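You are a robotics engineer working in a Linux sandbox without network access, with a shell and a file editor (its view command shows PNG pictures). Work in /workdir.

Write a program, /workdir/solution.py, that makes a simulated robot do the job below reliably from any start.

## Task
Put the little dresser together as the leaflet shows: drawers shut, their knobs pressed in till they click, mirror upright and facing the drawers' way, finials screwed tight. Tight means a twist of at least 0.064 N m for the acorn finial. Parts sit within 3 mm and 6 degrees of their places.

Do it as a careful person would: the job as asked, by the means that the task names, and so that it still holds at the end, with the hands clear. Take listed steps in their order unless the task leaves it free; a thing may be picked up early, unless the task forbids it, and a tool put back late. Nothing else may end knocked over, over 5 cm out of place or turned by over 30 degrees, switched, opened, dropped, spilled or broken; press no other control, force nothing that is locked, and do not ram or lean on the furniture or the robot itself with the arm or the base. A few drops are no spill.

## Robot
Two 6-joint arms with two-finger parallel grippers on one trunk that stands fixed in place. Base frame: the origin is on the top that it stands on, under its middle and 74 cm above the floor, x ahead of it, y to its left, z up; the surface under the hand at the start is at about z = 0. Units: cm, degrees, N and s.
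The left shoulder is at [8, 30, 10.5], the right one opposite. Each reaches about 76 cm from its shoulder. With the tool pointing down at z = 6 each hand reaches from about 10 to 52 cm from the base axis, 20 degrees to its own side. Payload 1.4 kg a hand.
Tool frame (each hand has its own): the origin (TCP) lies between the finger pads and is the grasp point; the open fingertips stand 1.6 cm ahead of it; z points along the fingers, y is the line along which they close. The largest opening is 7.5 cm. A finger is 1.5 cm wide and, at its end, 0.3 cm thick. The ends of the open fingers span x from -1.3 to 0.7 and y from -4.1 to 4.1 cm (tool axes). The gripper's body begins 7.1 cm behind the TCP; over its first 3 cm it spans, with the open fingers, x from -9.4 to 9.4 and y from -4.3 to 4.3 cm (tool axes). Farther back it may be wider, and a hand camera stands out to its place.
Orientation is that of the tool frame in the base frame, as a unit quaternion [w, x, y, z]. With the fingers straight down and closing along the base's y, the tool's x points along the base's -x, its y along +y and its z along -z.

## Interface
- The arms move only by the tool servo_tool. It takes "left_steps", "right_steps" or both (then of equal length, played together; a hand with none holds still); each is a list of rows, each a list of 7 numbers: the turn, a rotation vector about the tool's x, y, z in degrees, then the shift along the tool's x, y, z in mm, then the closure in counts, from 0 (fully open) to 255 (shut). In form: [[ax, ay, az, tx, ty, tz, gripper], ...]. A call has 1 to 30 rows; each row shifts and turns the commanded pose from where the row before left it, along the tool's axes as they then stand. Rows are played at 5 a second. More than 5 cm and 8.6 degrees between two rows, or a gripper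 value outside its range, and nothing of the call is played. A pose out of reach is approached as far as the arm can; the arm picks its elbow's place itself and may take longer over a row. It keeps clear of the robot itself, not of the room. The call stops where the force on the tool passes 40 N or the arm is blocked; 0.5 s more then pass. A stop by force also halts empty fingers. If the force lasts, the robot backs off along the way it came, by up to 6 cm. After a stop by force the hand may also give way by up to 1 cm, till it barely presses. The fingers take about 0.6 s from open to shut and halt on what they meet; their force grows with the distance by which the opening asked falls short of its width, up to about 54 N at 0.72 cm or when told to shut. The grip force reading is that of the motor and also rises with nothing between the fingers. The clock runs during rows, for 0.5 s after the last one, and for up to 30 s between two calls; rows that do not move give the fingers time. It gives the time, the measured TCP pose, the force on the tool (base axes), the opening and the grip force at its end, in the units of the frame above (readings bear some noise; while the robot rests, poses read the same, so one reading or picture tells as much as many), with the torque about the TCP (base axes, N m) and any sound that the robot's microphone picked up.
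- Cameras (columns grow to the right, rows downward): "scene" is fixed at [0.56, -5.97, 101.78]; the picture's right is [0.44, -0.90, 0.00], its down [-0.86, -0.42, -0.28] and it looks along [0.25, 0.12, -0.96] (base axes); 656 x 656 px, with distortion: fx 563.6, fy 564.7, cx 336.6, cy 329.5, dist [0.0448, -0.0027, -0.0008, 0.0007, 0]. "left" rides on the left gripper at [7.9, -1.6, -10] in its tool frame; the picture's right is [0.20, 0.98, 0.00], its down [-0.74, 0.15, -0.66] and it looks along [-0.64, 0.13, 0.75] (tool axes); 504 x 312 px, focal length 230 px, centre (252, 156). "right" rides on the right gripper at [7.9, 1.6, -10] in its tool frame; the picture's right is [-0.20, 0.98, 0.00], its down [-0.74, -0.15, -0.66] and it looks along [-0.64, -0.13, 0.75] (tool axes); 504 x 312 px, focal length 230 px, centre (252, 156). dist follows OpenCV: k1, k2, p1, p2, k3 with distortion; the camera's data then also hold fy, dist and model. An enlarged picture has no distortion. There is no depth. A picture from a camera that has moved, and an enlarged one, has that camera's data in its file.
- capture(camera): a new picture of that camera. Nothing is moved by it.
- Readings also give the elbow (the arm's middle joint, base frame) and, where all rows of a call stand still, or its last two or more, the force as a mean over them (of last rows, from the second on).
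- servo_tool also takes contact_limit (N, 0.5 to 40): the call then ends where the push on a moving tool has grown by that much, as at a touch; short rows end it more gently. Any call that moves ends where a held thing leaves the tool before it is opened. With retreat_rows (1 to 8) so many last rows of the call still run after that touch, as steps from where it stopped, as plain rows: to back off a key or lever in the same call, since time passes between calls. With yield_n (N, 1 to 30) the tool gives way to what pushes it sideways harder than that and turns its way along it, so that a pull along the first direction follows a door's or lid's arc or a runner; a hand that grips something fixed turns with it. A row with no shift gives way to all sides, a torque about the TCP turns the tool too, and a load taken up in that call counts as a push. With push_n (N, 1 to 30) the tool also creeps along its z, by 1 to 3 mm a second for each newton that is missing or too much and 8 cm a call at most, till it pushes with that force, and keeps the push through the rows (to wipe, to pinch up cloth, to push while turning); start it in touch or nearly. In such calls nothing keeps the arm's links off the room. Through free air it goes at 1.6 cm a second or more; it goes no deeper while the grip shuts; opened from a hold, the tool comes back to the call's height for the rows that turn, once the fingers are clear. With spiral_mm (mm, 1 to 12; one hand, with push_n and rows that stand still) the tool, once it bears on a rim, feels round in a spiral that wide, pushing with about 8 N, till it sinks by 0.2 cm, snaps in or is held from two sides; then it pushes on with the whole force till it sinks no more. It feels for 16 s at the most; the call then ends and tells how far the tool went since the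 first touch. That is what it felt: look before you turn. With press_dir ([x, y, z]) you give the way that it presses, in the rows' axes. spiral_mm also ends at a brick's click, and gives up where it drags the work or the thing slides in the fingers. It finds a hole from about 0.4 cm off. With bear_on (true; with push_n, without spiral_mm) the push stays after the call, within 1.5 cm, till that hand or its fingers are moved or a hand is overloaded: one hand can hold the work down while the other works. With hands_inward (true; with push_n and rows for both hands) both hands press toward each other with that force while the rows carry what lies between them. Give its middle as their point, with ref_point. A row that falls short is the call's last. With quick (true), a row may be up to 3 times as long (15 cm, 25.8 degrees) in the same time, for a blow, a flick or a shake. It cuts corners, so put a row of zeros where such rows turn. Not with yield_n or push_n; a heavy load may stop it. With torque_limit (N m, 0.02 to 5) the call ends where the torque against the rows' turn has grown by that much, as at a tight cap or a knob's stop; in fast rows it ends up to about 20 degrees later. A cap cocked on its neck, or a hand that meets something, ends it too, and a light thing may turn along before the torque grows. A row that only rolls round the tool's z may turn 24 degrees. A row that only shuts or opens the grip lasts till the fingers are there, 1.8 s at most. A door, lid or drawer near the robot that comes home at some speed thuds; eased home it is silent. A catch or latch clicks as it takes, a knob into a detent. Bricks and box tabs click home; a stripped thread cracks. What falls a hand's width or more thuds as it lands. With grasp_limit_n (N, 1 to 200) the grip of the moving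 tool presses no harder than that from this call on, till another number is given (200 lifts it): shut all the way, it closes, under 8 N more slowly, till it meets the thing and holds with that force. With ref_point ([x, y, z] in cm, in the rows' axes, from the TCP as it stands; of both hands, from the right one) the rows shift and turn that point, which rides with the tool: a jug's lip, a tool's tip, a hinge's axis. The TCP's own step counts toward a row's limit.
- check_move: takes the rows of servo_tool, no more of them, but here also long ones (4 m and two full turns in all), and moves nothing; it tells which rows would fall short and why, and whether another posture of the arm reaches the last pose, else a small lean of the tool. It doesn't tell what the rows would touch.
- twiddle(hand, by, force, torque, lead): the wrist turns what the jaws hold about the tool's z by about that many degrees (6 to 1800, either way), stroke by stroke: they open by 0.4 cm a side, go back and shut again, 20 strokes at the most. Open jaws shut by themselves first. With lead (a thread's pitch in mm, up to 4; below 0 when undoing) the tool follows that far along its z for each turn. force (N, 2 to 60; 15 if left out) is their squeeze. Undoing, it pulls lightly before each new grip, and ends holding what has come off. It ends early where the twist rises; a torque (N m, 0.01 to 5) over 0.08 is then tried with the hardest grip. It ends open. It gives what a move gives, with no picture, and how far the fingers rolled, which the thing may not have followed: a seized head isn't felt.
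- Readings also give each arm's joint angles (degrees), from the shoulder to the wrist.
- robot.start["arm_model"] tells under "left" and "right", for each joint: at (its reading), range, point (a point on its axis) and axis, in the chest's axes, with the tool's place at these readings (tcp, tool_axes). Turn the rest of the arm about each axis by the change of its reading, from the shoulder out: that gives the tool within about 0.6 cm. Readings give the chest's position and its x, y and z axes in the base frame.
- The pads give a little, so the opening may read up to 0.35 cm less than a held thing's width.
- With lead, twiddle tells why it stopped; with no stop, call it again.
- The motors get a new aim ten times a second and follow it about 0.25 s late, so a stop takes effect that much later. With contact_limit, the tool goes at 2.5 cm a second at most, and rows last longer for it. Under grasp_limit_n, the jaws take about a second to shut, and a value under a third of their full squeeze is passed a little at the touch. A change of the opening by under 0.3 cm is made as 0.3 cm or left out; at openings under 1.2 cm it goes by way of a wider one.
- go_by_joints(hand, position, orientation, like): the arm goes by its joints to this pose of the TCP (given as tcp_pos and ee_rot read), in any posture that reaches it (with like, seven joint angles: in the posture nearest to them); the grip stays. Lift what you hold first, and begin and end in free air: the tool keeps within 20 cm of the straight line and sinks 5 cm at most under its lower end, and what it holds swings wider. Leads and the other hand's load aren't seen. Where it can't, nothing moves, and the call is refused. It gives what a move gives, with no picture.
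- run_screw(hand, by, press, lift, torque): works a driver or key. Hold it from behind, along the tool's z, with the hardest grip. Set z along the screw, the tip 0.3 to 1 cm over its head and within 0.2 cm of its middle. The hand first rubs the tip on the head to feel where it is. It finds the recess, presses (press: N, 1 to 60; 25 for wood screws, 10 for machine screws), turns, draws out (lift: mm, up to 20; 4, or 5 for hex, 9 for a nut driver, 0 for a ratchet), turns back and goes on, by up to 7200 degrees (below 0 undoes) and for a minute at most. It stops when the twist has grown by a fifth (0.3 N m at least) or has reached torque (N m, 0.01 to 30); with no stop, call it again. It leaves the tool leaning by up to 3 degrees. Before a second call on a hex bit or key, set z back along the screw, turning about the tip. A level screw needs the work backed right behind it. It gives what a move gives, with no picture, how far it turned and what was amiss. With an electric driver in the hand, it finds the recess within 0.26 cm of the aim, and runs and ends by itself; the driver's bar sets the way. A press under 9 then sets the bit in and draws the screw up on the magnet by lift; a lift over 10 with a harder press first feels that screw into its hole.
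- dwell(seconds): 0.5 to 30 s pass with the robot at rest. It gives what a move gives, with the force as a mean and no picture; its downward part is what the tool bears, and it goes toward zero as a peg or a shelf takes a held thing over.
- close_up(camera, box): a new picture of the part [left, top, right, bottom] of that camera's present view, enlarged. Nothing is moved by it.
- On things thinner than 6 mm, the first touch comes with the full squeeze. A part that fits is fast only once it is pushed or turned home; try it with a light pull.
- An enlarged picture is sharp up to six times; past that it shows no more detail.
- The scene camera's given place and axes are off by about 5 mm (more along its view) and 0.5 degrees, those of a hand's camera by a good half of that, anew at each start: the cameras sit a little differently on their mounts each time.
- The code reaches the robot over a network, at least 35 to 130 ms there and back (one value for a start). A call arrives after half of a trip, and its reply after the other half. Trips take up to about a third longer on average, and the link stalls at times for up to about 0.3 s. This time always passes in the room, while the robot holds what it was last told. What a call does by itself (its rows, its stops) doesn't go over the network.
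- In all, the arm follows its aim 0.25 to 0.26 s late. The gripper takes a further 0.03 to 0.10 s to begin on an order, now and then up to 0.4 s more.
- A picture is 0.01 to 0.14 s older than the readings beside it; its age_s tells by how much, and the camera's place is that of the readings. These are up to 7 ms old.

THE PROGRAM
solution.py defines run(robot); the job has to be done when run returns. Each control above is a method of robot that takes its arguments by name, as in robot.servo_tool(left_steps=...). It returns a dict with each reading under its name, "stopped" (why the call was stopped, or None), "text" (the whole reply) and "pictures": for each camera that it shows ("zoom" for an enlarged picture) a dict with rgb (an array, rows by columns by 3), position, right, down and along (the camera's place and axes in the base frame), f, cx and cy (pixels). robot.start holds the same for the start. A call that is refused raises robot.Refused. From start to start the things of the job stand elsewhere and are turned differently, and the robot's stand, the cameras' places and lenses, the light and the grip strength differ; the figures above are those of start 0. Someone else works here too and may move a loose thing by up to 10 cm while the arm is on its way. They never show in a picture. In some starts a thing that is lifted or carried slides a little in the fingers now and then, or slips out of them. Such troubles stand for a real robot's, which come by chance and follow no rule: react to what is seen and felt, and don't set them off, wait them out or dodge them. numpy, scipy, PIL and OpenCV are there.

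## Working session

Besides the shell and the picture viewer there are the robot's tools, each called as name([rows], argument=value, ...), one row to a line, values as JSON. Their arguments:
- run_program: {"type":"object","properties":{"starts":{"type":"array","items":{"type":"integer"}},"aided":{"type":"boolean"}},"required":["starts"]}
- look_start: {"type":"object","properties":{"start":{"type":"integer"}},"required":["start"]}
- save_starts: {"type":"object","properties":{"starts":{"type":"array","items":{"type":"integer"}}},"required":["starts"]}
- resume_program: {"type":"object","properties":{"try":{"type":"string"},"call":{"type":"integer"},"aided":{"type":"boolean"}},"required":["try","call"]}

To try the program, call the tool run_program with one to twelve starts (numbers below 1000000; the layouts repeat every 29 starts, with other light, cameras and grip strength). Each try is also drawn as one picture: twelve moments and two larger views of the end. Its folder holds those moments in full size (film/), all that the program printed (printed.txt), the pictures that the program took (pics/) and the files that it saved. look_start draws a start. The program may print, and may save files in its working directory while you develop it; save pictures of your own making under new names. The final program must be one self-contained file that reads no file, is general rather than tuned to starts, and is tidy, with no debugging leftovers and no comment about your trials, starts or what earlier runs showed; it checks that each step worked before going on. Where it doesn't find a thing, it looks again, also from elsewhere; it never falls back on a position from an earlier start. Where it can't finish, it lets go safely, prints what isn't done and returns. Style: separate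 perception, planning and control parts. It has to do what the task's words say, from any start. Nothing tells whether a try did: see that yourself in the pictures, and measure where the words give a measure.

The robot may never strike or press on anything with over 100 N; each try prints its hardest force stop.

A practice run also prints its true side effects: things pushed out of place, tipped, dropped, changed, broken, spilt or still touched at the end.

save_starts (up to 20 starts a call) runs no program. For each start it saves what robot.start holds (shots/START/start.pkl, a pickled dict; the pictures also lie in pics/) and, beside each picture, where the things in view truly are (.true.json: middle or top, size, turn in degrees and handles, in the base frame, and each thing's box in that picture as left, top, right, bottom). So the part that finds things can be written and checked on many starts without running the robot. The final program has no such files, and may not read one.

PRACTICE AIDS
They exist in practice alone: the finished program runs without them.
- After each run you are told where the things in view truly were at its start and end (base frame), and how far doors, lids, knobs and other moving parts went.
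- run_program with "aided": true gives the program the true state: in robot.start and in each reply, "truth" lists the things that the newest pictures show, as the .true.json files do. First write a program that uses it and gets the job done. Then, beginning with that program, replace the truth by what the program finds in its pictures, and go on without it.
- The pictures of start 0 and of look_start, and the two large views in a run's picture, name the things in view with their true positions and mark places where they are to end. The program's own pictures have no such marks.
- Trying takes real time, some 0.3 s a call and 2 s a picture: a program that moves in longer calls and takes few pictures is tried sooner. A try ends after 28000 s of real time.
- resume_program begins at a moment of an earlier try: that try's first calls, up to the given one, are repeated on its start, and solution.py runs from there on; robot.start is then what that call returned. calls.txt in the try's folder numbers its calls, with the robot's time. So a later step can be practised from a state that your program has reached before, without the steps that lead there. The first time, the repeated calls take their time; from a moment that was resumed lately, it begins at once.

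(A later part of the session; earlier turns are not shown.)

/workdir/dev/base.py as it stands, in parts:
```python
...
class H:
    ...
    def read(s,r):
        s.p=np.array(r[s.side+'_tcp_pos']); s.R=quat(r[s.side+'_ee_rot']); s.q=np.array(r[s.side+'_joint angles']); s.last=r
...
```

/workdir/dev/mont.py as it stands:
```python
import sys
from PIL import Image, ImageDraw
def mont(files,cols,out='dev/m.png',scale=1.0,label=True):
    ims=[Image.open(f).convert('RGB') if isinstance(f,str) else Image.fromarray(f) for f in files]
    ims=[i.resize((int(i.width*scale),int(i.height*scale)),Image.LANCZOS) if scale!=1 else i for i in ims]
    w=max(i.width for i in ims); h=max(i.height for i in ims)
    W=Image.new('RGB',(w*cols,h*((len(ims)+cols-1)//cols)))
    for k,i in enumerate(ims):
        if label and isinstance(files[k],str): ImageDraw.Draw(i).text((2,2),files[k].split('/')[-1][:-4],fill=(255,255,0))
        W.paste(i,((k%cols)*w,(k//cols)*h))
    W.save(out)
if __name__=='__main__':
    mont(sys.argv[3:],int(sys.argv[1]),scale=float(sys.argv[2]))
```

View /workdir/dev/m.png

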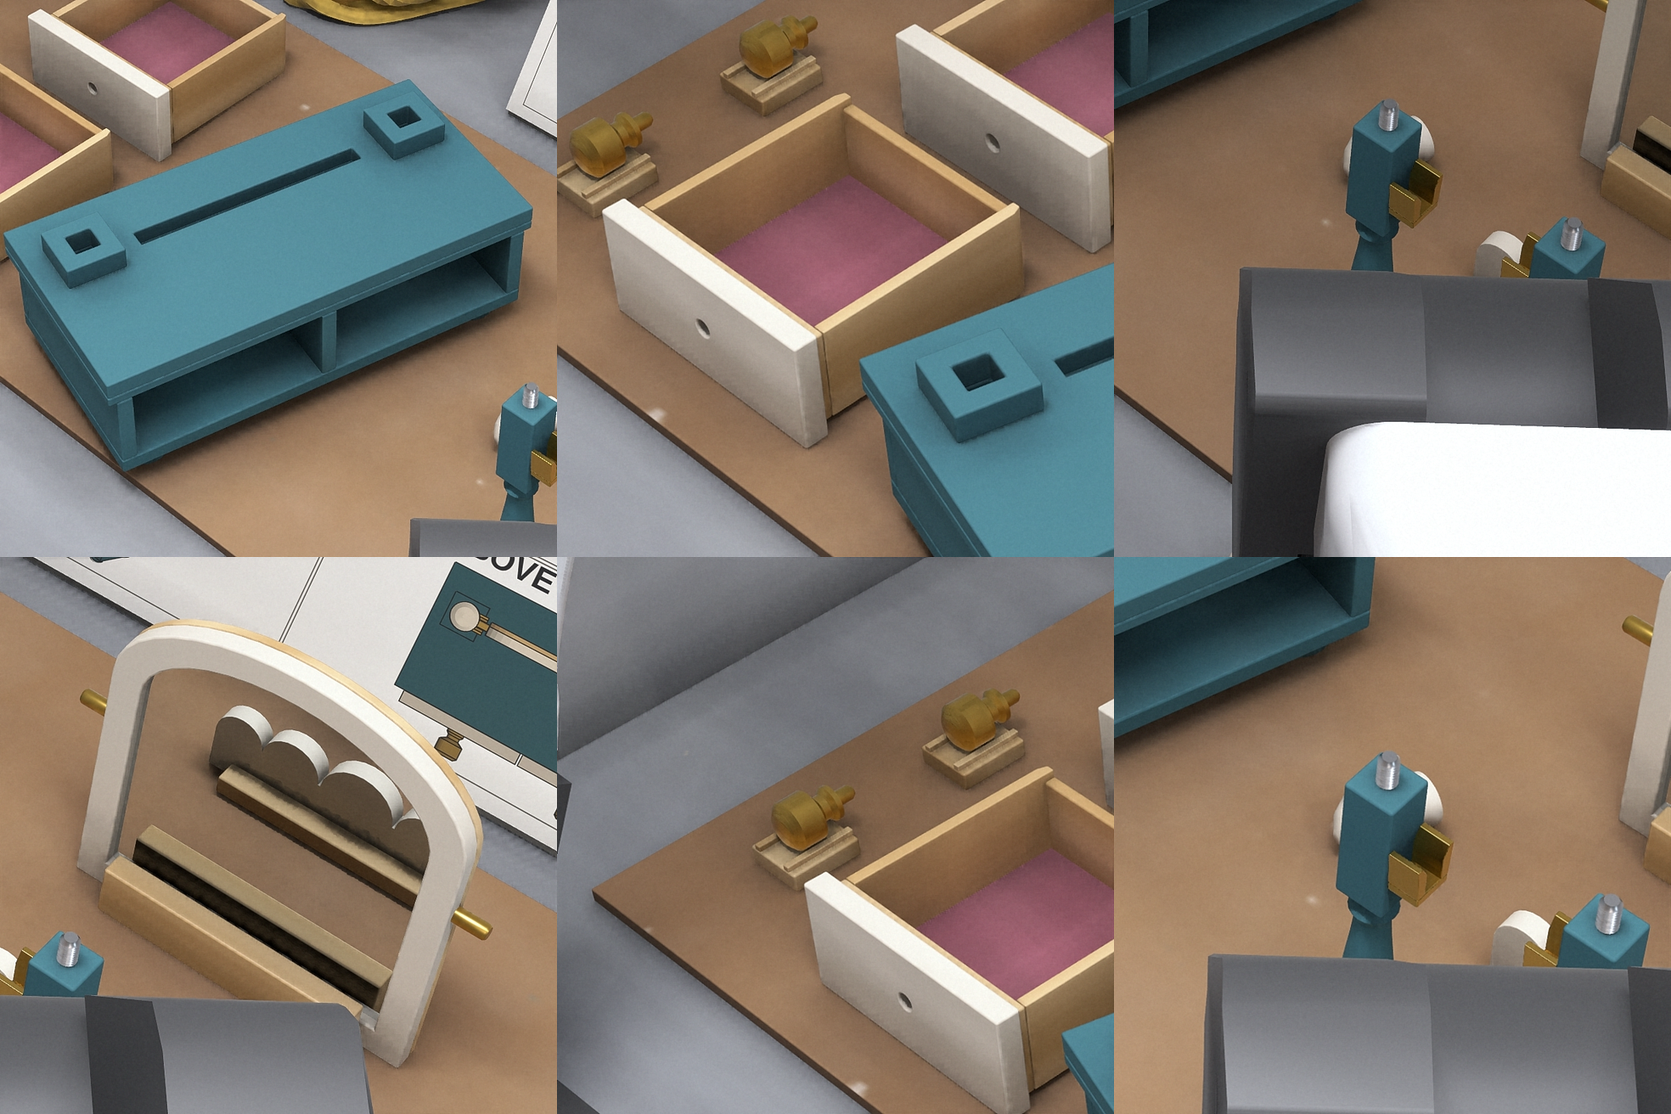

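```bash
cd /workdir; mkdir -p src; cat > src/00_head.py <<'EOF'
"""Assembles the little dresser with two arms.

The file has five parts: geometry (shapes of the kit and of the robot), perception (fitting those shapes to
pictures), planning (kinematics, clearances, paths), control (moving a soft arm exactly) and the job itself.
Lengths are in cm and angles in degrees unless a name says otherwise. Poses are 4 x 4 matrices.
"""
import itertools

import cv2
import numpy as np
from scipy.spatial.transform import Rotation

EOF
cat > src/10_geom.py <<'EOF'

# ======================================================================================================
# Geometry: poses and shapes
# ======================================================================================================

EX, EY, EZ = np.eye(3)


def unit(v):
    v = np.asarray(v, float)
    return v / np.maximum(np.linalg.norm(v, axis=-1, keepdims=True), 1e-12)


def norm(v):
    return float(np.linalg.norm(v))


def wrap(angle):
    return (angle + 180.0) % 360.0 - 180.0


def rotation(vector):
    """Rotation matrix of a rotation vector in radians."""
    return cv2.Rodrigues(np.asarray(vector, float))[0]


def rotvec(matrix):
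    """Rotation vector, in radians, of a rotation matrix."""
    return Rotation.from_matrix(matrix[:3, :3]).as_rotvec()


def pose(position=(0, 0, 0), axes=None):
    result = np.eye(4)
    result[:3, 3] = position
    if axes is not None:
        result[:3, :3] = axes
    return result


def shift(x=0.0, y=0.0, z=0.0):
    return pose((x, y, z))


def turn(axis, degrees):
    return pose(axes=rotation(unit(axis) * np.radians(degrees)))


def turn_about(point, axis, degrees):
    return pose(point) @ turn(axis, degrees) @ pose(-np.asarray(point, float))


def flat(x, y, z, yaw):
    return shift(x, y, z) @ turn(EZ, yaw)


def inverse(frame):
    return pose(-frame[:3, :3].T @ frame[:3, 3], frame[:3, :3].T)


def apply(frame, points):
    return np.asarray(points, float) @ frame[:3, :3].T + frame[:3, 3]


def yaw_of(frame):
    return float(np.degrees(np.arctan2(frame[1, 0], frame[0, 0])))


def angle_between(a, b):
    return float(np.degrees(np.arccos(np.clip(unit(a) @ unit(b), -1, 1))))


def difference(a, b):
    """Shift and rotation vector (radians) that lead from pose a to pose b, in a's axes."""
    step = inverse(a) @ b
    return np.r_[step[:3, 3], rotvec(step)]


def displaced(frame, step):
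    return frame @ pose(step[:3], rotation(step[3:]))


def distance(a, b):
    """How far apart two poses are, in cm and in degrees."""
    step = difference(a, b)
    return norm(step[:3]), float(np.degrees(norm(step[3:])))


def blend(a, b, share):
    return displaced(a, difference(a, b) * share)


TEAL, CREAM, WOOD, BRASS, FELT, STEEL, GLASS, DARK, CORK, UNKNOWN = range(10)


class Solid:
    """A convex piece spanned by two rings of corners."""

    def __init__(self, ring_a, ring_b, material, outlined=True):
        a, b = np.asarray(ring_a, float), np.asarray(ring_b, float)
        self.corners, self.material = np.vstack([a, b]), material
        middle = self.corners.mean(0)
        a_next, b_next = np.roll(a, -1, 0), np.roll(b, -1, 0)
        caps = [np.cross(r - r.mean(0), np.roll(r, -1, 0) - r.mean(0)).sum(0) for r in (a, b)]
        normals = unit(np.vstack([np.cross(b_next - a, b - a_next), caps]))
        on_face = np.vstack([(a + b + a_next + b_next) / 4, a.mean(0), b.mean(0)])
        normals *= np.sign(np.sum(normals * (on_face - middle), 1))[:, None]
        self.planes = np.c_[normals, np.sum(normals * on_face, 1)]
        sides, count = normals[:-2], len(a)
        self.edges = np.stack([np.vstack([a, b, a]), np.vstack([a_next, b_next, b]),
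                               np.vstack([sides, sides, sides]),
                               np.vstack([[normals[-2]] * count, [normals[-1]] * count, np.roll(sides, 1, 0)])], 1)
        if not outlined:
            self.edges = self.edges[:0]


def prism(outline, axis, start, end, material):
    """A convex outline drawn out along the axis 0, 1 or 2."""
    return [Solid(*(np.insert(np.asarray(outline, float), axis, level, 1) for level in (start, end)), material)]


def box(xs, ys, zs, material):
    return prism([(xs[0], ys[0]), (xs[1], ys[0]), (xs[1], ys[1]), (xs[0], ys[1])], 2, zs[0], zs[1], material)


def walls(outer_x, outer_y, inner_x, inner_y, zs, material):
    """A block with a rectangular hole through it."""
    return (box((outer_x[0], inner_x[0]), outer_y, zs, material) + box((inner_x[1], outer_x[1]), outer_y, zs, material)
            + box(inner_x, (outer_y[0], inner_y[0]), zs, material) + box(inner_x, (inner_y[1], outer_y[1]), zs, material))


def lathe(profile, material, frame=np.eye(4), sides=20):
    """A turned piece from pairs of radius and height along the frame's z."""
    angles = np.arange(sides) * 2 * np.pi / sides
    circle = np.c_[np.cos(angles), np.sin(angles)] * (1 + (np.pi / sides) ** 2 / 3)
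    rings = [apply(frame, np.c_[circle * radius, np.full(sides, height)]) for radius, height in profile]
    return [Solid(rings[i], rings[i + 1], material) for i in range(len(rings) - 1) if profile[i][1] != profile[i + 1][1]]


def span(half, middle=0.0):
    return middle - half, middle + half


class Shape:
    """A set of convex pieces, laid out for casting rays and for finding edges."""

    def __init__(self, solids):
        self.solids = solids
        self.corners = np.vstack([s.corners for s in solids])
        self.edges = np.vstack([s.edges for s in solids])
        self.materials = np.array([s.material for s in solids])
        self.planes = np.tile([0.0, 0.0, 0.0, 1e3], (len(solids), max(len(s.planes) for s in solids), 1))
        for planes, solid in zip(self.planes, solids):
            planes[:len(solid.planes)] = solid.planes
        self.low = np.array([s.corners.min(0) for s in solids])
        self.high = np.array([s.corners.max(0) for s in solids])
        self.middle = (self.low.min(0) + self.high.max(0)) / 2
        self.radius = float(np.linalg.norm(self.corners - self.middle, axis=1).max())

    def cast(self, origin, rays):
        """Distance along each unit ray to the first hit, with that face's material and normal."""
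        depth, material, normal = np.full(len(rays), np.inf), np.full(len(rays), UNKNOWN), np.zeros((len(rays), 3))
        offset = self.middle - origin
        near = np.flatnonzero(offset @ offset - np.maximum(rays @ offset, 0) ** 2 < self.radius ** 2)
        centres, radii = (self.low + self.high) / 2 - origin, np.linalg.norm(self.high - self.low, axis=1) / 2
        ray, piece = np.nonzero(np.sum(centres ** 2, 1) - (rays[near] @ centres.T) ** 2 < radii ** 2)
        if not len(ray):
            return depth, material, normal
        ray = near[ray]
        slope = np.einsum('pkc,pc->pk', self.planes[piece, :, :3], rays[ray])
        reach = (self.planes[:, :, 3] - self.planes[:, :, :3] @ origin)[piece] / np.where(np.abs(slope) < 1e-9, 1e-9, slope)
        entries = np.where(slope <= -1e-9, reach, -np.inf)
        face, entry = entries.argmax(1), entries.max(1)
        hits = np.flatnonzero((entry < np.where(slope > -1e-9, reach, np.inf).min(1)) & (entry > 0))
        hits = hits[np.argsort(-entry[hits])]
        depth[ray[hits]], material[ray[hits]] = entry[hits], self.materials[piece[hits]]
        normal[ray[hits]] = self.planes[piece[hits], face[hits], :3]
        return depth, material, normal

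EOF
cat > dev/models0.py <<'EOF'
D=dict(
 c_w=11.4,c_d=5.65,c_top=7.4,c_tz=6.6,c_bw=11.0,c_bf=-5.25,c_bb=5.25,c_z0=1.0,c_z1=1.7,c_z2=5.9,c_ox=10.3,c_dv=0.35,
 s_x=9.0,s_y=2.7,s_o=1.5,s_h=0.62,s_z=8.6,sl_x=6.1,sl_w=0.45,sl_y=2.7,sl_z=6.6,
 d_fw=5.2,d_ft=0.8,d_fz0=-2.3,d_fz1=2.3,d_w=4.8,d_wi=4.3,d_z0=-2.0,d_z1=2.0,d_fi=0.5,d_len=9.8,d_bi=9.2,d_bo=9.7,d_fl=-1.5,d_hr=0.3,d_hz=0.0,
 p_t=0.6,p_z0=2.2,p_z1=4.2,p_b=0.8,p_z2=10.5,p_z3=14.6,p_z4=15.5,p_sr=0.3,p_cx=1.8,p_co=0.55,p_ci=0.35,p_cz0=11.4,p_cz1=11.6,p_cz2=12.9,
 p_r0=0.5,p_h0=4.5,p_r1=0.72,p_h1=5.3,p_r2=0.7,p_h2=6.5,p_r3=0.45,p_h3=9.5,p_r4=0.6,p_h4=9.9,p_r5=0.45,p_h5=10.2,
 m_w=6.7,m_f=-0.6,m_m=0.3,m_b=0.6,m_s=9.5,m_t=14.4,m_fr=1.0,m_pz=8.0,m_pr=0.25,m_px=7.9,m_py=0.0,m_g=0.1,m_e=2.0,
 r_w=6.0,r_t=0.4,r_h=3.5,r_s=1.8,r_h1=3.2,r_h2=3.0,r_x1=1.35,r_x2=3.8,
 k_r=1.0,k_r0=0.75,k_z0=-2.1,k_z1=-1.85,k_z2=-1.0,k_z3=-0.75,k_rn=0.45,k_z4=-0.35,k_rc=0.65,k_z5=-0.15,k_rp=0.28,k_z6=1.1,k_r3=0.6,
 f_r0=0.85,f_z1=0.15,f_r2=0.6,f_z2=0.7,f_r3=1.0,f_z3=1.3,f_r4=1.2,f_z4=1.9,f_r5=1.1,f_z5=2.5,f_r6=0.7,f_z6=3.0,f_r7=0.15,f_z7=3.4,f_r1=0.85,
 g_x1=0.7,g_x0=-0.75,g_z=1.6,g_t=0.3,g_zb=-5.2,g_tb=2.0,g_wx=-5.2,g_wz=-2.5,g_x1b=0.7,
 h_px=0.0,h_py=-9.5,h_pw=5.0,h_pd=2.0,h_pz=2.0,
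)
class O:
    def __init__(s,d): s.__dict__.update(d)
def chest(d):
    d=O(d); S=[]
    S+=walls(span(d.c_w),span(d.c_d),span(d.sl_x),span(d.sl_w,d.sl_y),(d.c_tz,d.c_top),TEAL)
    S+=box(span(d.c_bw),(d.c_bf,d.c_bb),(d.c_z2,d.c_tz),TEAL)+box(span(d.c_bw),(d.c_bf,d.c_bb),(d.c_z0,d.c_z1),TEAL)
    for xs in ((-d.c_bw,-d.c_ox),span(d.c_dv),(d.c_ox,d.c_bw)): S+=box(xs,(d.c_bf,d.c_bb),(d.c_z1,d.c_z2),TEAL)
    S+=box(span(d.c_bw),(d.c_bb-0.6,d.c_bb),(d.c_z1,d.c_z2),TEAL)
    for s in (-1,1): S+=walls(span(d.s_o,s*d.s_x),span(d.s_o,d.s_y),span(d.s_h,s*d.s_x),span(d.s_h,d.s_y),(d.c_top,d.s_z),TEAL)
    return S
def drawer(d):
    d=O(d)
    S=box(span(d.d_fw),(-d.d_ft,0),(d.d_fz0,d.d_fz1),CREAM)
    S+=box((-d.d_w,-d.d_wi),(0,d.d_len),(d.d_z0,d.d_z1),WOOD)+box((d.d_wi,d.d_w),(0,d.d_len),(d.d_z0,d.d_z1),WOOD)
    S+=box(span(d.d_wi),(0,d.d_fi),(d.d_z0,d.d_z1),WOOD)+box(span(d.d_wi),(d.d_bi,d.d_bo),(d.d_z0,d.d_z1),WOOD)
    S+=box(span(d.d_wi),(d.d_fi,d.d_bi),(d.d_z0,d.d_fl),FELT)
    S+=lathe([(d.d_hr,0),(d.d_hr,0.004)],DARK,shift(0,-d.d_ft,d.d_hz)@turn(EX,90),12)
    return S
def post(d):
    d=O(d)
    S=box(span(d.p_t),span(d.p_t),(0,d.p_z0),WOOD)+box(span(d.p_b),span(d.p_b),(d.p_z0,d.p_z1),TEAL)+box(span(d.p_b),span(d.p_b),(d.p_z2,d.p_z3),TEAL)
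    S+=lathe([(0.75,d.p_z1),(d.p_r0,d.p_h0),(d.p_r1,d.p_h1),(d.p_r2,d.p_h2),(d.p_r3,d.p_h3),(d.p_r4,d.p_h4),(d.p_r5,d.p_h5),(0.7,d.p_z2)],TEAL)
    S+=lathe([(d.p_sr,d.p_z3),(d.p_sr,d.p_z4-0.1),(d.p_sr-0.1,d.p_z4)],STEEL)
    S+=box((d.p_b,d.p_cx),span(d.p_co),(d.p_cz0,d.p_cz1),BRASS)
    for s in (-1,1): S+=prism([(s*d.p_ci,d.p_cz1),(s*d.p_co,d.p_cz1),(s*d.p_co,d.p_cz2),(s*d.p_ci,d.p_cz2-0.3)],0,d.p_b,d.p_cx,BRASS)
    return S
def mirror(d):
    d=O(d); a=np.linspace(0,np.pi,19); se=lambda v:np.sign(v)*np.abs(v)**(2/d.m_e)
    out=np.vstack([[(d.m_w,0)],np.c_[d.m_w*se(np.cos(a)),d.m_s+(d.m_t-d.m_s)*se(np.sin(a))],[(-d.m_w,0)]])
    inn=np.vstack([[(d.m_w-d.m_fr,d.m_fr)],np.c_[(d.m_w-d.m_fr)*se(np.cos(a)),d.m_s+(d.m_t-d.m_s-d.m_fr)*se(np.sin(a))],[(-d.m_w+d.m_fr,d.m_fr)]])
    S=prism(out,1,d.m_m,d.m_b,WOOD)+prism(inn,1,d.m_g,d.m_m,GLASS)
    for i in range(len(out)): S+=prism([out[i-1],out[i],inn[i],inn[i-1]],1,d.m_f,d.m_m,CREAM)
    for s in (-1,1): S+=lathe([(d.m_pr,d.m_w),(d.m_pr,d.m_px)],BRASS,shift(0,d.m_py,d.m_pz)@turn(EY,90*s),12)
    return S
def rail(d):
    d=O(d); S=[]; a=np.linspace(0,np.pi,9)
    for x0,x1,h in ((-d.r_w,-d.r_x2,d.r_h2),(-d.r_x2,-d.r_x1,d.r_h1),(-d.r_x1,d.r_x1,d.r_h),(d.r_x1,d.r_x2,d.r_h1),(d.r_x2,d.r_w,d.r_h2)):
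        S+=prism(np.vstack([[(x1,0)],np.c_[(x0+x1)/2+(x1-x0)/2*np.cos(a),d.r_s+(h-d.r_s)*np.sin(a)],[(x0,0)]]),1,-d.r_t,d.r_t,CREAM)
    return S
def knob(d):
    d=O(d)
    return lathe([(d.k_r0,d.k_z0),(d.k_r,d.k_z1),(d.k_r,d.k_z2),(d.k_r3,d.k_z3),(d.k_rn,d.k_z3+0.05),(d.k_rn,d.k_z4),(d.k_rc,d.k_z5),(d.k_rc,0),(d.k_rp,0),(d.k_rp,d.k_z6-0.1),(d.k_rp-0.08,d.k_z6)],BRASS)
def finial(d):
    d=O(d)
    return lathe([(d.f_r0,0),(d.f_r1,d.f_z1),(d.f_r2,d.f_z2),(d.f_r3,d.f_z3),(d.f_r4,d.f_z4),(d.f_r5,d.f_z5),(d.f_r6,d.f_z6),(d.f_r7,d.f_z7)],CREAM)
EOF
cat > src/30_vision.py <<'EOF'

# ======================================================================================================
# Perception: fitting shapes to pictures
# ======================================================================================================

# Looks of each material in neutral light: log brightness, log red over green, log blue over green.
LOOKS = np.array([(-0.35, -0.62, 0.03), (0.55, 0.06, -0.10), (0.25, 0.24, -0.40), (-0.05, 0.28, -1.00),
                  (-0.45, 0.66, 0.20), (0.30, 0.00, 0.00), (0.00, 0.00, 0.00), (-1.00, 0.00, 0.00),
                  (0.00, 0.33, -0.33), (0.00, 0.00, 0.00)])


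class Node:
    """A frame whose pose is estimated: a hand, a camera or a part. A child rides with its parent."""

    def __init__(self, name, local=np.eye(4), shape=None, parent=None):
        self.name, self.shape, self.parent = name, shape, parent
        self.local, self.cov = local.copy(), np.zeros((6, 6))

    @property
    def pose(self):
        return self.local if self.parent is None else self.parent.pose @ self.local

    def chain(self):
        return [self] + (self.parent.chain() if self.parent else [])

    def place(self, frame, cm=None, degrees=None):
        """Sets the pose in the base frame and, if given, how unsure it is along and about its own axes."""
        self.local = frame.copy() if self.parent is None else inverse(self.parent.pose) @ frame
        if cm is not None:
            self.cov = np.zeros((6, 6))
            self.doubt(cm, degrees)

    def doubt(self, cm, degrees):
        self.cov = self.cov + np.diag(np.r_[np.broadcast_to(cm, 3), np.radians(np.broadcast_to(degrees, 3))] ** 2)

    def attach(self, parent):
        frame, self.parent = self.pose, parent
        self.place(frame)


class View:
    """A picture with its lens. The camera's node has x to the right, y down and z along the view."""

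    def __init__(self, picture, camera, white=(0.0, 0.0)):
        self.camera, self.rgb = camera, np.ascontiguousarray(picture['rgb'])
        self.focal = np.array([picture['f'], picture.get('fy', picture['f'])], float)
        self.centre = np.array([picture['cx'], picture['cy']], float) - 0.5
        if picture.get('dist') is not None:
            lens = np.array([[self.focal[0], 0, self.centre[0]], [0, self.focal[1], self.centre[1]], [0, 0, 1]])
            self.rgb = cv2.undistort(self.rgb, lens, np.asarray(picture['dist'], float))
        self.size = np.array(self.rgb.shape[1::-1])
        smooth = cv2.GaussianBlur(self.rgb.astype(np.float32), (0, 0), 0.7)
        logs = np.log(smooth + 12)
        self.looks = np.dstack([np.log(smooth @ np.float32([0.3, 0.59, 0.11]) + 20),
                                logs[..., 0] - logs[..., 1] - white[0], logs[..., 2] - logs[..., 1] - white[1]])
        self.looks = self.looks.astype(np.float32)

    def project(self, points):
        """Pixels and depths of points in the base frame."""
        local = apply(inverse(self.camera.pose), points)
        return local[..., :2] / np.maximum(local[..., 2:], 1e-3) * self.focal + self.centre, local[..., 2]

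    def rays(self, pixels):
        plane = (np.asarray(pixels, float) - self.centre) / self.focal
        return unit(np.concatenate([plane, np.ones_like(plane[..., :1])], -1) @ self.camera.pose[:3, :3].T)

    def on_level(self, pixels, height):
        eye, rays = self.camera.pose[:3, 3], self.rays(pixels)
        return eye + rays * ((height - eye[2]) / np.minimum(rays[..., 2:], -1e-3))

    def inside(self, pixels, border=0):
        return np.all((pixels >= border) & (pixels <= self.size - 1 - border), -1)

    def sample(self, pixels, image=None):
        pixels = np.asarray(pixels, np.float32)
        return cv2.remap(self.looks if image is None else image, pixels[..., 0], pixels[..., 1], cv2.INTER_LINEAR,
                         borderMode=cv2.BORDER_REPLICATE)


def cast(nodes, eye, rays):
    """What rays meet first among the nodes: distance, index of the node, material and normal."""
    depth, owner = np.full(len(rays), 1e3), np.full(len(rays), -1)
    material, normal = np.full(len(rays), UNKNOWN), np.zeros((len(rays), 3))
    for index, node in enumerate(nodes):
        frame = node.pose
        far, stuff, face = node.shape.cast(apply(inverse(frame), eye), rays @ frame[:3, :3])
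        first = far < depth
        depth[first], owner[first], material[first] = far[first], index, stuff[first]
        normal[first] = face[first] @ frame[:3, :3].T
    return depth, owner, material, normal


class Outline:
    """Points on the edges of one part that a view should show, with the change of looks across each."""

    def __init__(self, view, node, scene, spacing=4.0, most=450):
        self.view, self.node = view, node
        frame, eye = node.pose, view.camera.pose[:3, 3]
        edges = node.shape.edges
        toward = apply(inverse(frame), eye) - edges[:, 0]
        front = np.einsum('nkc,nc->nk', edges[:, 2:], toward) > 0
        sharp = np.sum(edges[:, 2] * edges[:, 3], 1) < 0.87
        ends, depths = view.project(apply(frame, edges[:, :2]))
        usable = np.where(sharp, front.any(1), front[:, 0] != front[:, 1]) & (depths.max(1) > 2)
        lengths = np.where(usable, np.minimum(np.linalg.norm(ends[:, 1] - ends[:, 0], axis=1), 1500), 0)
        total = np.r_[0, np.cumsum(lengths)]
        marks = np.arange(spacing / 2, total[-1], spacing)
        self.edge = np.searchsorted(total, marks) - 1
        self.share = (marks - total[self.edge]) / lengths[self.edge]
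        self.points = edges[self.edge, 0] + self.share[:, None] * (edges[self.edge, 1] - edges[self.edge, 0])
        self.tangents = unit(edges[self.edge, 1] - edges[self.edge, 0])
        pixels, depths = view.project(apply(frame, self.points))
        chosen = np.flatnonzero(view.inside(pixels, 3) & (depths > 2))
        self._keep(chosen[np.linspace(0, len(chosen) - 1, min(len(chosen), 4 * most)).astype(int)])
        self._classify(scene, eye)
        self._keep(np.linspace(0, len(self.points) - 1, min(len(self.points), most)).astype(int))

    def _keep(self, chosen):
        for name in ('edge', 'share', 'points', 'tangents', 'change', 'materials', 'fringe'):
            if hasattr(self, name):
                setattr(self, name, getattr(self, name)[chosen])

    def _classify(self, scene, eye):
        """Casts rays to both sides of each point and keeps the points where the two sides differ."""
        world = apply(self.node.pose, self.points)
        pixels, normals = self.in_picture()
        offsets = np.array([-0.25, 0.25, -1.6, 1.6])
        rays = self.view.rays(pixels[None] + offsets[:, None, None] * normals[None]).reshape(-1, 3)
        depth, owner, material, normal = cast(scene, eye, rays)
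        depth, owner, material = (a.reshape(4, -1) for a in (depth, owner, material))
        normal = normal.reshape(4, -1, 3)
        far = np.linalg.norm(world - eye, axis=1)
        slack = 0.03 + 2.5 * far / self.view.focal[0]
        own = owner == scene.index(self.node)
        seen = (own[:2] & (np.abs(depth[:2] - far) < slack)).any(0) & (depth[:2] > far - slack).all(0)
        jump = np.abs(depth[0] - depth[1]) > 2 * slack
        differs = jump | (material[0] != material[1]) | (np.sum(normal[0] * normal[1], 1) < 0.8)
        clear = (own[2:] | (depth[2:] > far - 4 * slack)).all(0)
        looks = LOOKS[material[2:]]
        looks[..., 0] += 0.45 * (np.clip(normal[2:, :, 2], -0.5, 1) - 1)
        self.change, self.materials = looks[1] - looks[0], material[2:].T
        self.fringe = ~own[2:].all(0)
        self._keep(np.flatnonzero(seen & differs & clear))

    def in_picture(self):
        """Pixels of the points and the unit normals of their edges."""
        frame = self.node.pose
        pixels = self.view.project(apply(frame, self.points))[0]
        along = unit(self.view.project(apply(frame, self.points + 0.01 * self.tangents))[0] - pixels)
        return pixels, np.c_[-along[:, 1], along[:, 0]]

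    def response(self, slope):
        """How well changes of looks (points by places by 3) agree with what each edge should show."""
        tint = self.change[:, None, 1:]
        size = np.linalg.norm(tint, axis=2)
        known = (self.materials != UNKNOWN).all(1) & (self.materials != GLASS).all(1)
        hue = np.sum(slope[..., 1:] * tint, 2) / np.maximum(size, 1e-6)
        light, expected = slope[..., 0], self.change[:, None, 0]
        light = np.where(known[:, None] & (np.abs(expected) > 0.3) & (light * expected < 0), 0.35, 1.0) * np.abs(light)
        tinted = known[:, None] & (size > 0.25)
        agreed = np.clip(hue / (0.04 * size + 1e-6), 0.15, 1)
        return np.where(tinted, agreed * np.hypot(light, np.maximum(hue, 0)),
                        np.hypot(light, 0.6 * np.linalg.norm(slope[..., 1:], axis=2)))

    def search(self, reach):
        """Finds the strongest edges within reach (pixels) across each point."""
        pixels, normals = self.in_picture()
        steps = np.arange(-int(reach) - 2, int(reach) + 3)
        line = pixels[:, None] + steps[None, :, None] * normals[:, None]
        along = np.c_[normals[:, 1], -normals[:, 0]][:, None]
        profile = sum(self.view.sample(line + k * along) for k in (-1.5, 0, 1.5)) / 3
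        strength = self.response((profile[:, 2:] - profile[:, :-2]) / 2) * self.view.inside(line[:, 1:-1], 1)
        left, mid, right = strength[:, :-2], strength[:, 1:-1], strength[:, 2:]
        peaks = np.where((mid > left) & (mid >= right), mid, 0)
        best = np.argsort(-peaks / (1 + np.abs(steps[2:-2]) / (2.0 * reach)), 1)[:, :4]
        left, mid, right, peaks = (np.take_along_axis(a, best, 1) for a in (left, mid, right, peaks))
        self.normals, self.anchor = normals, pixels
        self.found = steps[2:-2][best] + 0.5 * (left - right) / np.minimum(left - 2 * mid + right, -1e-9) * (peaks > 0)
        self.trust = peaks ** 2 / (peaks ** 2 + 0.03 ** 2) * (0.4 + 0.6 * peaks / np.maximum(peaks.max(1, keepdims=True), 1e-6))

    def misfit(self, width):
        """Distance (pixels) from each point to its likeliest edge, and the weight that it deserves."""
        moved = np.sum((self.view.project(apply(self.node.pose, self.points))[0] - self.anchor) * self.normals, 1)
        gaps = self.found - moved[:, None]
        weights = self.trust / (1 + (gaps / width) ** 2) ** 2
        best = weights.argmax(1)[:, None]
        return np.take_along_axis(gaps, best, 1)[:, 0], np.take_along_axis(weights, best, 1)[:, 0]

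    def jacobian(self, free):
        """Motion of each point across its edge for small steps of the free nodes."""
        camera = self.view.camera.pose
        world = apply(self.node.pose, self.points)
        local = apply(inverse(camera), world)
        across = self.normals * self.view.focal / local[:, 2:]
        pull = np.c_[across, -np.sum(across * local[:, :2], 1) / local[:, 2]] @ camera[:3, :3].T
        result = np.zeros((len(world), 6 * len(free)))
        for index, node in enumerate(free):
            sign = (node in self.node.chain()) - (node in self.view.camera.chain())
            if sign:
                frame = node.pose
                result[:, 6 * index:6 * index + 6] = sign * np.c_[pull @ frame[:3, :3],
                                                                  np.cross(world - frame[:3, 3], pull) @ frame[:3, :3]]
        return result


def fit(pairs, scene, free, reaches=(10, 5, 3), commit=True, priors=None):
    """Moves the free nodes so that the edges of each (view, part) pair lie on the picture's edges.

    Each node's covariance holds it near its prior pose. Returns, for each part, the share of its outline that was
    found and the number of points on it."""
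    priors = priors or [node.local.copy() for node in free]
    held = np.zeros((6 * len(free),) * 2)
    for index, node in enumerate(free):
        held[6 * index:6 * index + 6, 6 * index:6 * index + 6] = np.linalg.inv(node.cov + 1e-10 * np.eye(6))
    outlines, information = [], held
    for reach in reaches:
        outlines = [o for o in (Outline(view, node, scene) for view, node in pairs) if len(o.points) > 3]
        for outline in outlines:
            outline.search(reach)
        for width in np.geomspace(reach * 0.8, max(reach * 0.25, 0.8), 5):
            information = held.copy()
            pull = -held @ np.concatenate([difference(prior, node.local) for prior, node in zip(priors, free)])
            for outline in outlines:
                gaps, weights = outline.misfit(width)
                jacobian = outline.jacobian(free)
                weighted = jacobian.T * weights / (1.0 + 0.5 * width) ** 2
                information += weighted @ jacobian
                pull += weighted @ gaps
            step = np.linalg.solve(information, pull)
            for index, node in enumerate(free):
                node.local = displaced(node.local, step[6 * index:6 * index + 6])
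    if commit:
        cov = np.linalg.inv(information)
        for index, node in enumerate(free):
            node.cov = cov[6 * index:6 * index + 6, 6 * index:6 * index + 6]
    scores = {}
    for outline in outlines:
        found, count = scores.get(outline.node, (0.0, 0))
        scores[outline.node] = found + outline.misfit(2.0)[1].sum(), count + len(outline.points)
    fit.outlines = outlines
    return {node: (found / count, count) for node, (found, count) in scores.items()}

EOF
cat > dev/lib.py <<'EOF'
import sys,pickle,json,time,os
sys.path.insert(0,'/workdir/dev')
for _f in ('src/00_head.py','src/10_geom.py','src/30_vision.py','dev/models0.py'): exec(compile(open('/workdir/'+_f).read(),_f,'exec'))
from mont import mont
np.set_printoptions(precision=2,suppress=True,linewidth=200)
if os.path.exists('/workdir/dev/D.json'): D.update(json.load(open('/workdir/dev/D.json')))
def campose(p):
    R=Rotation.from_matrix(np.c_[p['right'],p['down'],p['along']]).as_matrix(); return pose(p['position'],R)
def draw(view,nodes,scene,up=1,res=False):
    im=cv2.resize(view.rgb,None,fx=up,fy=up,interpolation=cv2.INTER_CUBIC)
    for n in nodes:
        o=Outline(view,n,scene,spacing=4/up,most=3000)
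        if len(o.points)==0: continue
        for u in o.in_picture()[0]:
            x,y=np.round((u+0.5)*up-0.5).astype(int); im[y,x]=(255,255,0) if im[y,x].mean()<150 else (255,0,0)
    return im
MAKE={'little teal chest':'chest','little drawer':'drawer','scalloped rail':'rail','mirror post':'post','arched mirror':'mirror','brass drawer knob':'knob','acorn finial':'finial'}
def truepose(t):
    k=MAKE[t['name']]; c=np.array(t['centre'],float); F=flat(*c,t['yaw'])
    if k=='chest': return F@shift(z=-4.3)
    if k=='drawer': return F@turn(EX,-1.8)@shift(y=-4.5)
    if k=='rail': return F@shift(z=-1.75)
    if k=='post': return F@shift(-0.5,0,-7.75)
    if k=='mirror': return F@shift(z=-7.2)
    if k=='knob': return F@turn(EX,-90)@shift(z=0.5)
    if k=='finial': return F@turn(EX,t['tilt'])@shift(z=-1.7)
EOF
cat > dev/t1.py <<'EOF'
from lib import *
sh={k:Shape(globals()[k](D)) for k in MAKE.values()}
ims=[]
for run,idx in (('007_start17',(0,1,6)),('007_start19',(0,4,3))):
  L=pickle.load(open(f'runs/{run}/log.pkl','rb'))
  for i in idx:
    l=L[i]; cam=Node('c',campose(l['pic'])); v=View(l['pic'],cam)
    ns=[Node(m['name'],truepose(m['truth']),sh[MAKE[m['name']]]) for m in L]
    board=Node('b',np.eye(4),Shape(box((15,45),(-35,40),(0,0.6),CORK)))
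    n=ns[i]; cam.doubt(0.001,0.6); n.doubt((0.1,0.1,0.1),0.5)
    t=time.time(); print(fit([(v,n)],ns+[board],[cam,n],reaches=(40,20,10,5,3)),time.time()-t)
    ims.append(draw(v,[n],ns+[board]))
mont(ims,3,scale=1)
EOF
python3 dev/t1.py
```

```text
{<lib.Node object at 0x7f64255a3c50>: (np.float64(0.37002829212312716), 450)} 0.16298246383666992
{<lib.Node object at 0x7f6425286750>: (np.float64(0.5044112893413267), 450)} 0.15217995643615723
{<lib.Node object at 0x7f64227189f0>: (np.float64(0.370054291163644), 450)} 0.2748088836669922
{<lib.Node object at 0x7f6422718670>: (np.float64(0.5218754120045046), 450)} 0.2893235683441162
{<lib.Node object at 0x7f64227188a0>: (np.float64(0.13990279170605718), 450)} 0.14885592460632324
{<lib.Node object at 0x7f6422718d70>: (np.float64(0.17977784498317417), 415)} 0.10384726524353027
```

View /workdir/dev/m.png

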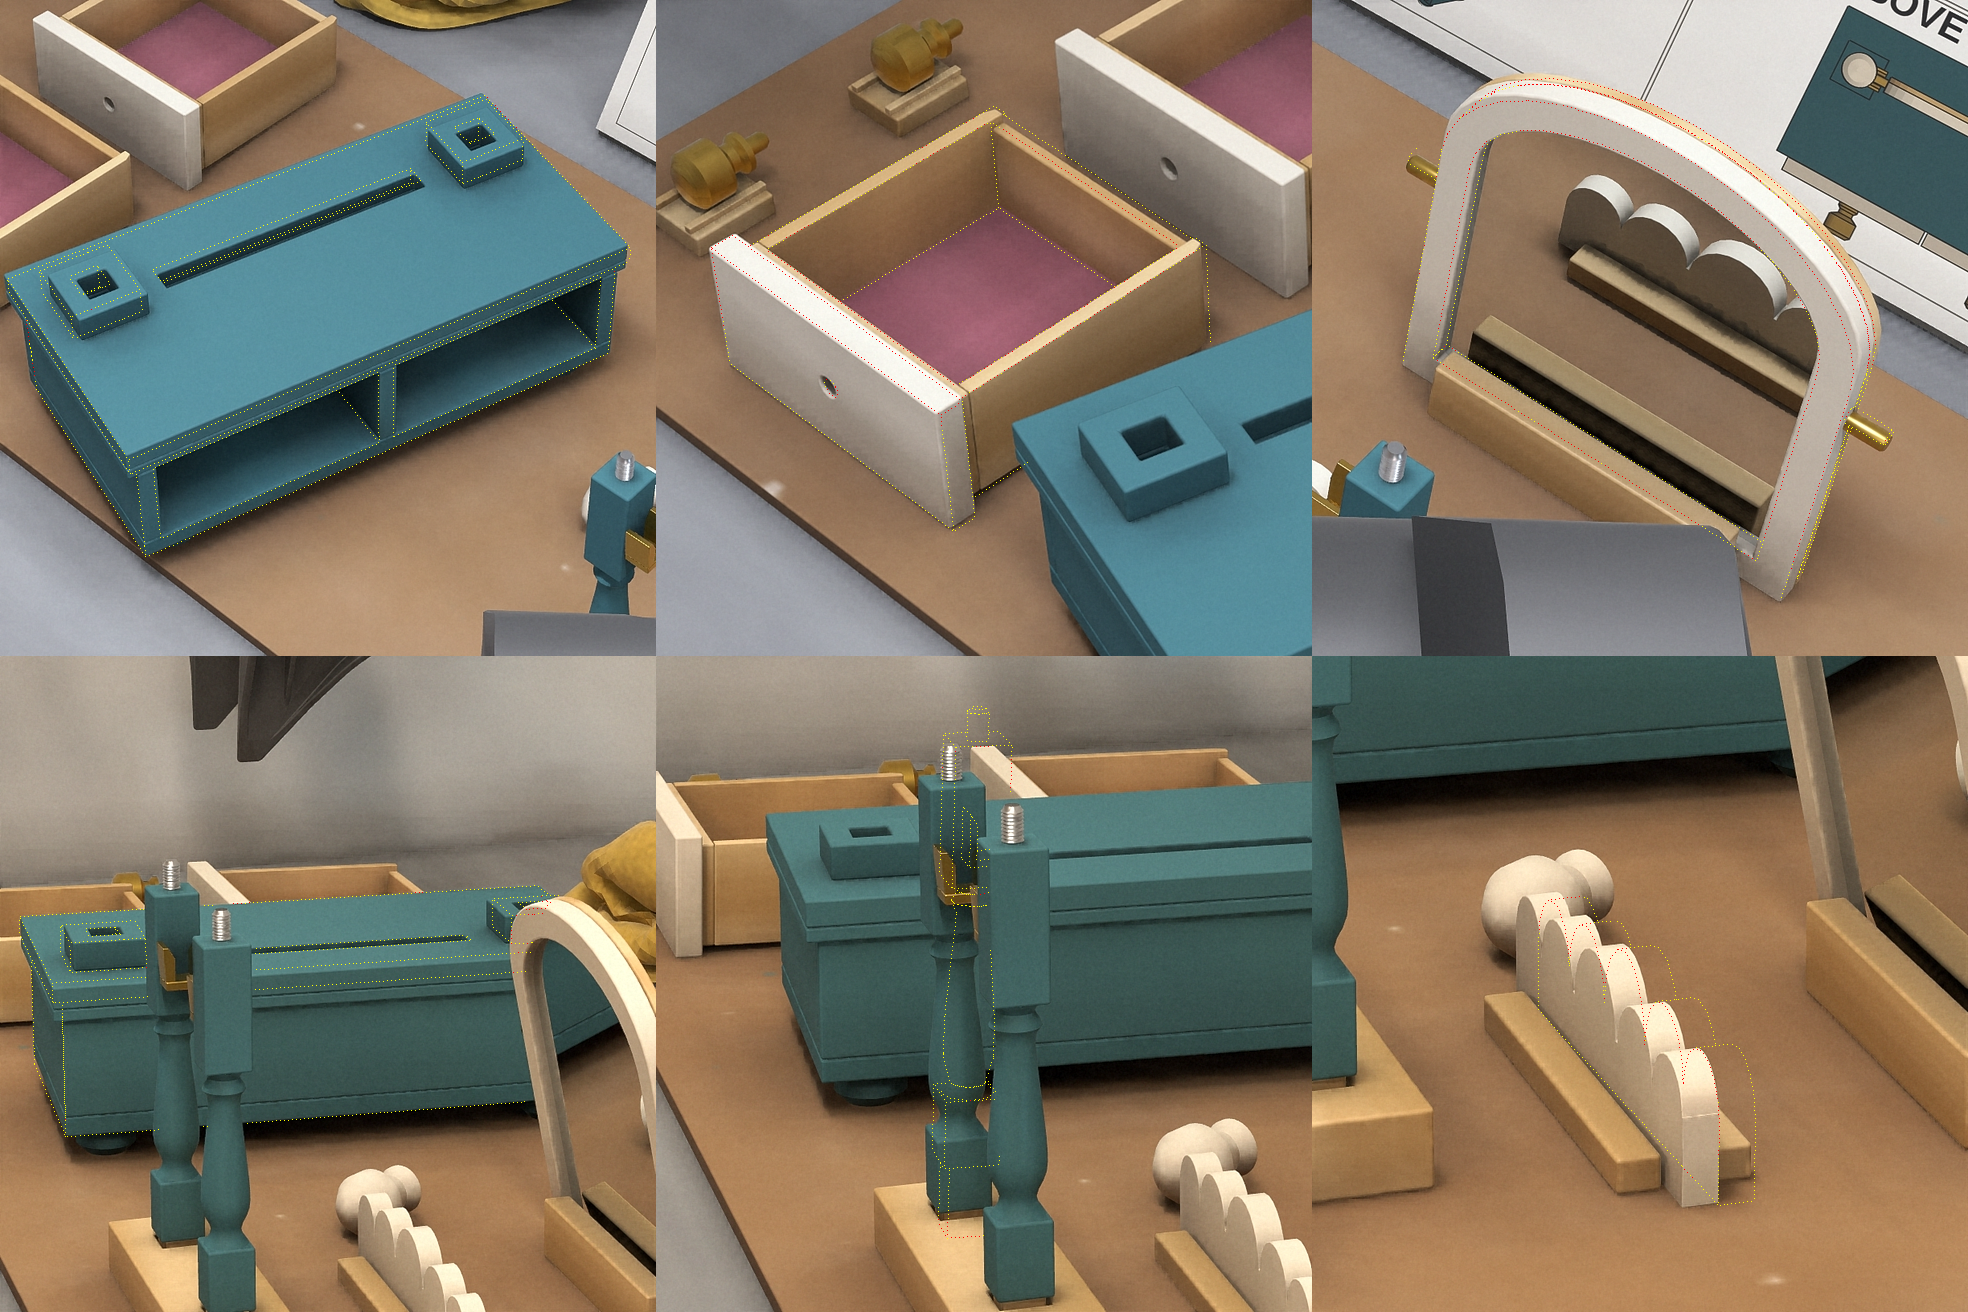

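```bash
cd /workdir; cat > dev/ba.py <<'EOF'
from lib import *
def ba(kind,obs,keys,sig=0.15,reaches=(10,8,6,5,4,3,3),build=None,verbose=True):
    """obs: list of (view,node,scene,free nodes)"""
    build=build or globals()[kind]
    d0=np.array([D[k] for k in keys]); pri=[[f.local.copy() for f in o[3]] for o in obs]
    for reach in reaches:
        sh=Shape(build(D)); dE=[]
        for k in keys:
            D[k]+=1e-3; dE.append((Shape(build(D)).edges[:,:2]-sh.edges[:,:2])/1e-3); D[k]-=1e-3
        dE=np.array(dE)
        H=np.eye(len(keys))/sig**2; g=-(np.array([D[k] for k in keys])-d0)/sig**2
        for (v,n,scene,free),pr in zip(obs,pri):
            for m in scene:
                if m.name==n.name: m.shape=sh
            fit([(v,n)],scene,free,reaches=(reach,),commit=False,priors=pr)
            o=Outline(v,n,scene,spacing=2.5,most=1500)
            if len(o.points)<5: continue
            o.search(reach); gaps,w=o.misfit(reach*0.5); J=o.jacobian(free)
            Jn=o.jacobian([n])[:,:3] if n not in v.camera.chain() else None
            dP=dE[:,o.edge,0]*(1-o.share)[None,:,None]+dE[:,o.edge,1]*o.share[None,:,None]
            Jd=np.einsum('knc,nc->nk',dP,Jn)
            P=np.zeros((6*len(free),)*2)
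            for i,f in enumerate(free): P[6*i:6*i+6,6*i:6*i+6]=np.linalg.inv(f.cov+1e-10*np.eye(6))
            w=w/4
            A=(J.T*w)@J+P; B=(J.T*w)@Jd; a=(J.T*w)@gaps-P@np.concatenate([difference(p,f.local) for p,f in zip(pr,free)])
            H+=(Jd.T*w)@Jd-B.T@np.linalg.solve(A,B); g+=(Jd.T*w)@gaps-B.T@np.linalg.solve(A,a)
        st=np.linalg.solve(H,g)
        for k,s in zip(keys,st): D[k]=float(D[k]+s)
    sd=np.sqrt(np.diag(np.linalg.inv(H)))
    if verbose: print(kind,' '.join(f'{k}={D[k]:.3f}({s:.3f})' for k,s in zip(keys,sd)))
    sh=Shape(build(D))
    for (v,n,scene,free),pr in zip(obs,pri):
        for m in scene:
            if m.name==n.name: m.shape=sh
    print([round(float(fit([(v,n)],scene,free,reaches=(3,),commit=False,priors=pr).get(n,(0,0))[0]),2) for (v,n,scene,free),pr in zip(obs,pri)])
def saveD(): json.dump(D,open('/workdir/dev/D.json','w'))
def scene_of(start):
    T=json.load(open(f'/workdir/shots/{start}/pics/000_scene.true.json'))['things']
    sh={k:Shape(globals()[k](D)) for k in MAKE.values()}
    ns=[Node(MAKE[t['name']],truepose(t),sh[MAKE[t['name']]]) for t in T if t['name'] in MAKE]
    t=[t for t in T if 'board' in t['name']][0]
    return ns+[Node('board',flat(*t['centre'][:2],0,t['yaw']),Shape(box(span(36),span(15),(0,0.6),CORK)))]
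def loadpic(path):
    p=json.load(open(path[:-4]+'.json')); p['rgb']=cv2.imread(path)[...,::-1]; return p
def scene_obs(start,pics,kind,which=0):
    """camera rotation first from all parts in all pics"""
    sc=scene_of(start); cam=Node('cam',campose(pics[0])); cam.doubt(0.5,0.6)
    vs=[View(p,cam) for p in pics]
    fit([(v,n) for v in vs for n in sc if n.name in('chest','drawer')],sc,[cam],reaches=(50,30,15,8,4))
    return sc,cam
EOF
cat > dev/t2.py <<'EOF'
from ba import *
D.update(s_x=8.9,c_top=7.6,c_tz=6.8,c_z2=6.1,c_z1=1.8,s_y=2.6,sl_y=2.6)
obs={'chest':[],'drawer':[]}
for st,files in ((0,[f'runs/003_start0/pics/00{i}_zoom.png' for i in (8,9)]),(0,'007_start0'),(17,'007_start17'),(19,'007_start19')):
    pics=[loadpic(f) for f in files] if isinstance(files,list) else [l['pic'] for l in pickle.load(open(f'runs/{files}/log.pkl','rb'))[:3]]
    sc,cam=scene_obs(st,pics,None); print(st,difference(campose(pics[0]),cam.pose)*[1,1,1,57,57,57])
    for p in pics:
        for i,n in enumerate(sc):
            if n.name in obs:
                c=Node('c',cam.pose); v=View(p,c)
                if v.inside(v.project(n.pose[:3,3]+[0,0,2])[0],100):
                    s2=[Node(m.name,m.pose,m.shape) for m in sc]; s2[i].doubt((0.3,0.3,0.3),1); c.doubt((0.01,0.01,1),0.01)
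                    obs[n.name].append((v,s2[i],s2,[c,s2[i]]))
for l in pickle.load(open('runs/005_start0/log.pkl','rb')):
    if l['box'] is not None: continue
    sc=scene_of(0); c=Node('c',campose(l['pic'])); c.doubt(0.7,3); v=View(l['pic'],c)
    r=fit([(v,n) for n in sc if n.name in('chest','drawer')],sc,[c],reaches=(25,20,12,8,4,3),commit=False)
    print(l['name'],difference(campose(l['pic']),c.pose)*[1,1,1,57,57,57],[(n.name,round(a,2),b) for n,(a,b) in r.items()])
    for n,(a,b) in r.items():
        if a>0.4 and b>120:
            c2=Node('c',c.pose); c2.doubt(0.7,3); obs[n.name].append((View(l['pic'],c2),n,sc,[c2]))
ba('chest',obs['chest'],[k for k in D if k.split('_')[0] in('c','s','sl') and k not in('c_w','s_z','sl_z')])
ba('drawer',obs['drawer'],[k for k in D if k[0]=='d' and k not in('d_fw','d_fz1','d_hr')])
saveD()
mont([draw(*((o[0],[o[1]],o[2]))) for o in obs['chest'][2:4]+obs['drawer'][4:6]],2)
EOF
python3 dev/t2.py
```

```text
0 [-0.84 -0.52  0.17  0.36  1.06 -0.57]
0 [-0.5  -1.03  0.22  0.08  0.87 -0.6 ]
17 [-0.24 -1.27  0.39 -0.99  0.27 -0.3 ]
19 [ 0.24 -0.8   0.62  0.12  0.16  0.04]
a [-0.7   0.4   0.17  0.04  2.24 -2.21] [('chest', np.float64(0.35), 263), ('drawer', np.float64(0.86), 127), ('drawer', np.float64(0.61), 316)]
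b [ 0.01  0.13  0.05 -0.54  0.59 -3.35] [('chest', np.float64(0.45), 395), ('drawer', np.float64(0.61), 340), ('drawer', np.float64(0.56), 223)]
c [-0.98  0.68 -0.09  1.23  2.52 -1.24] [('drawer', np.float64(0.63), 206), ('drawer', np.float64(0.46), 352)]
d [-0.73  0.36  0.22  0.08  2.56 -2.01] [('chest', np.float64(0.43), 450), ('drawer', np.float64(0.77), 164), ('drawer', np.float64(0.61), 287)]
e [-0.68  0.19  0.11 -0.35  2.4  -1.54] [('chest', np.float64(0.47), 450), ('drawer', np.float64(0.65), 61), ('drawer', np.float64(0.63), 347)]
f [-0.51  0.11  0.17 -0.75  1.77 -1.32] [('chest', np.float64(0.45), 450), ('drawer', np.float64(0.59), 176), ('drawer', np.float64(0.65), 264)]
g [-0.68 -0.04  0.2  -1.53  2.56 -1.7 ] [('chest', np.float64(0.42), 450), ('drawer', np.float64(0.59), 307), ('drawer', np.float64(0.51), 215)]
h [ 0.31 -0.44  1.22  2.25  1.59 -1.75] [('chest', np.float64(0.52), 167)]
i [-1.31  0.57 -0.31  0.99  2.85 -2.79] [('chest', np.float64(0.57), 316), ('drawer', np.float64(0.73), 43), ('drawer', np.float64(0.54), 92)]
j [-0.65  0.55 -0.55  1.72  1.89 -2.26] [('chest', np.float64(0.46), 323), ('drawer', np.float64(0.57), 111), ('drawer', np.float64(0.47), 90)]
k [-1.68  0.26 -0.37  1.71  3.71 -2.86] [('chest', np.float64(0.4), 372), ('drawer', np.float64(0.49), 138), ('drawer', np.float64(0.55), 100)]
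l [-1.23  0.99  0.29  1.99  3.66 -4.56] [('chest', np.float64(0.49), 450), ('drawer', np.float64(0.74), 116), ('drawer', np.float64(0.48), 205)]
chest c_d=5.661(0.005) c_top=7.512(0.010) c_tz=6.760(0.016) c_bw=10.994(0.008) c_bf=-5.497(0.010) c_bb=5.459(0.032) c_z0=1.221(0.017) c_z1=1.895(0.019) c_z2=6.040(0.020) c_ox=10.249(0.015) c_dv=0.371(0.014) s_x=8.813(0.005) s_y=2.372(0.009) s_o=1.482(0.005) s_h=0.619(0.008) sl_x=6.046(0.022) sl_w=0.234(0.005) sl_y=2.505(0.006)
[0.67, 0.67, 0.66, 0.5, 0.68, 0.65, 0.65, 0.66, 0.62, 0.72, 0.68, 0.61, 0.64]
drawer d_ft=0.998(0.003) d_fz0=-2.239(0.009) d_w=4.848(0.005) d_wi=4.336(0.004) d_z0=-1.996(0.011) d_z1=1.887(0.006) d_fi=0.501(0.005) d_len=9.626(0.014) d_bi=8.999(0.010) d_bo=9.479(0.010) d_fl=-1.478(0.014) d_hz=0.134(0.016)
[0.79, 0.77, 0.78, 0.76, 0.82, 0.75, 0.77, 0.76, 0.77, 0.92, 0.81, 0.89, 0.72, 0.92, 0.65, 0.94, 0.8, 0.79, 0.81, 0.8, 0.81, 0.61, 0.56, 0.61]
```

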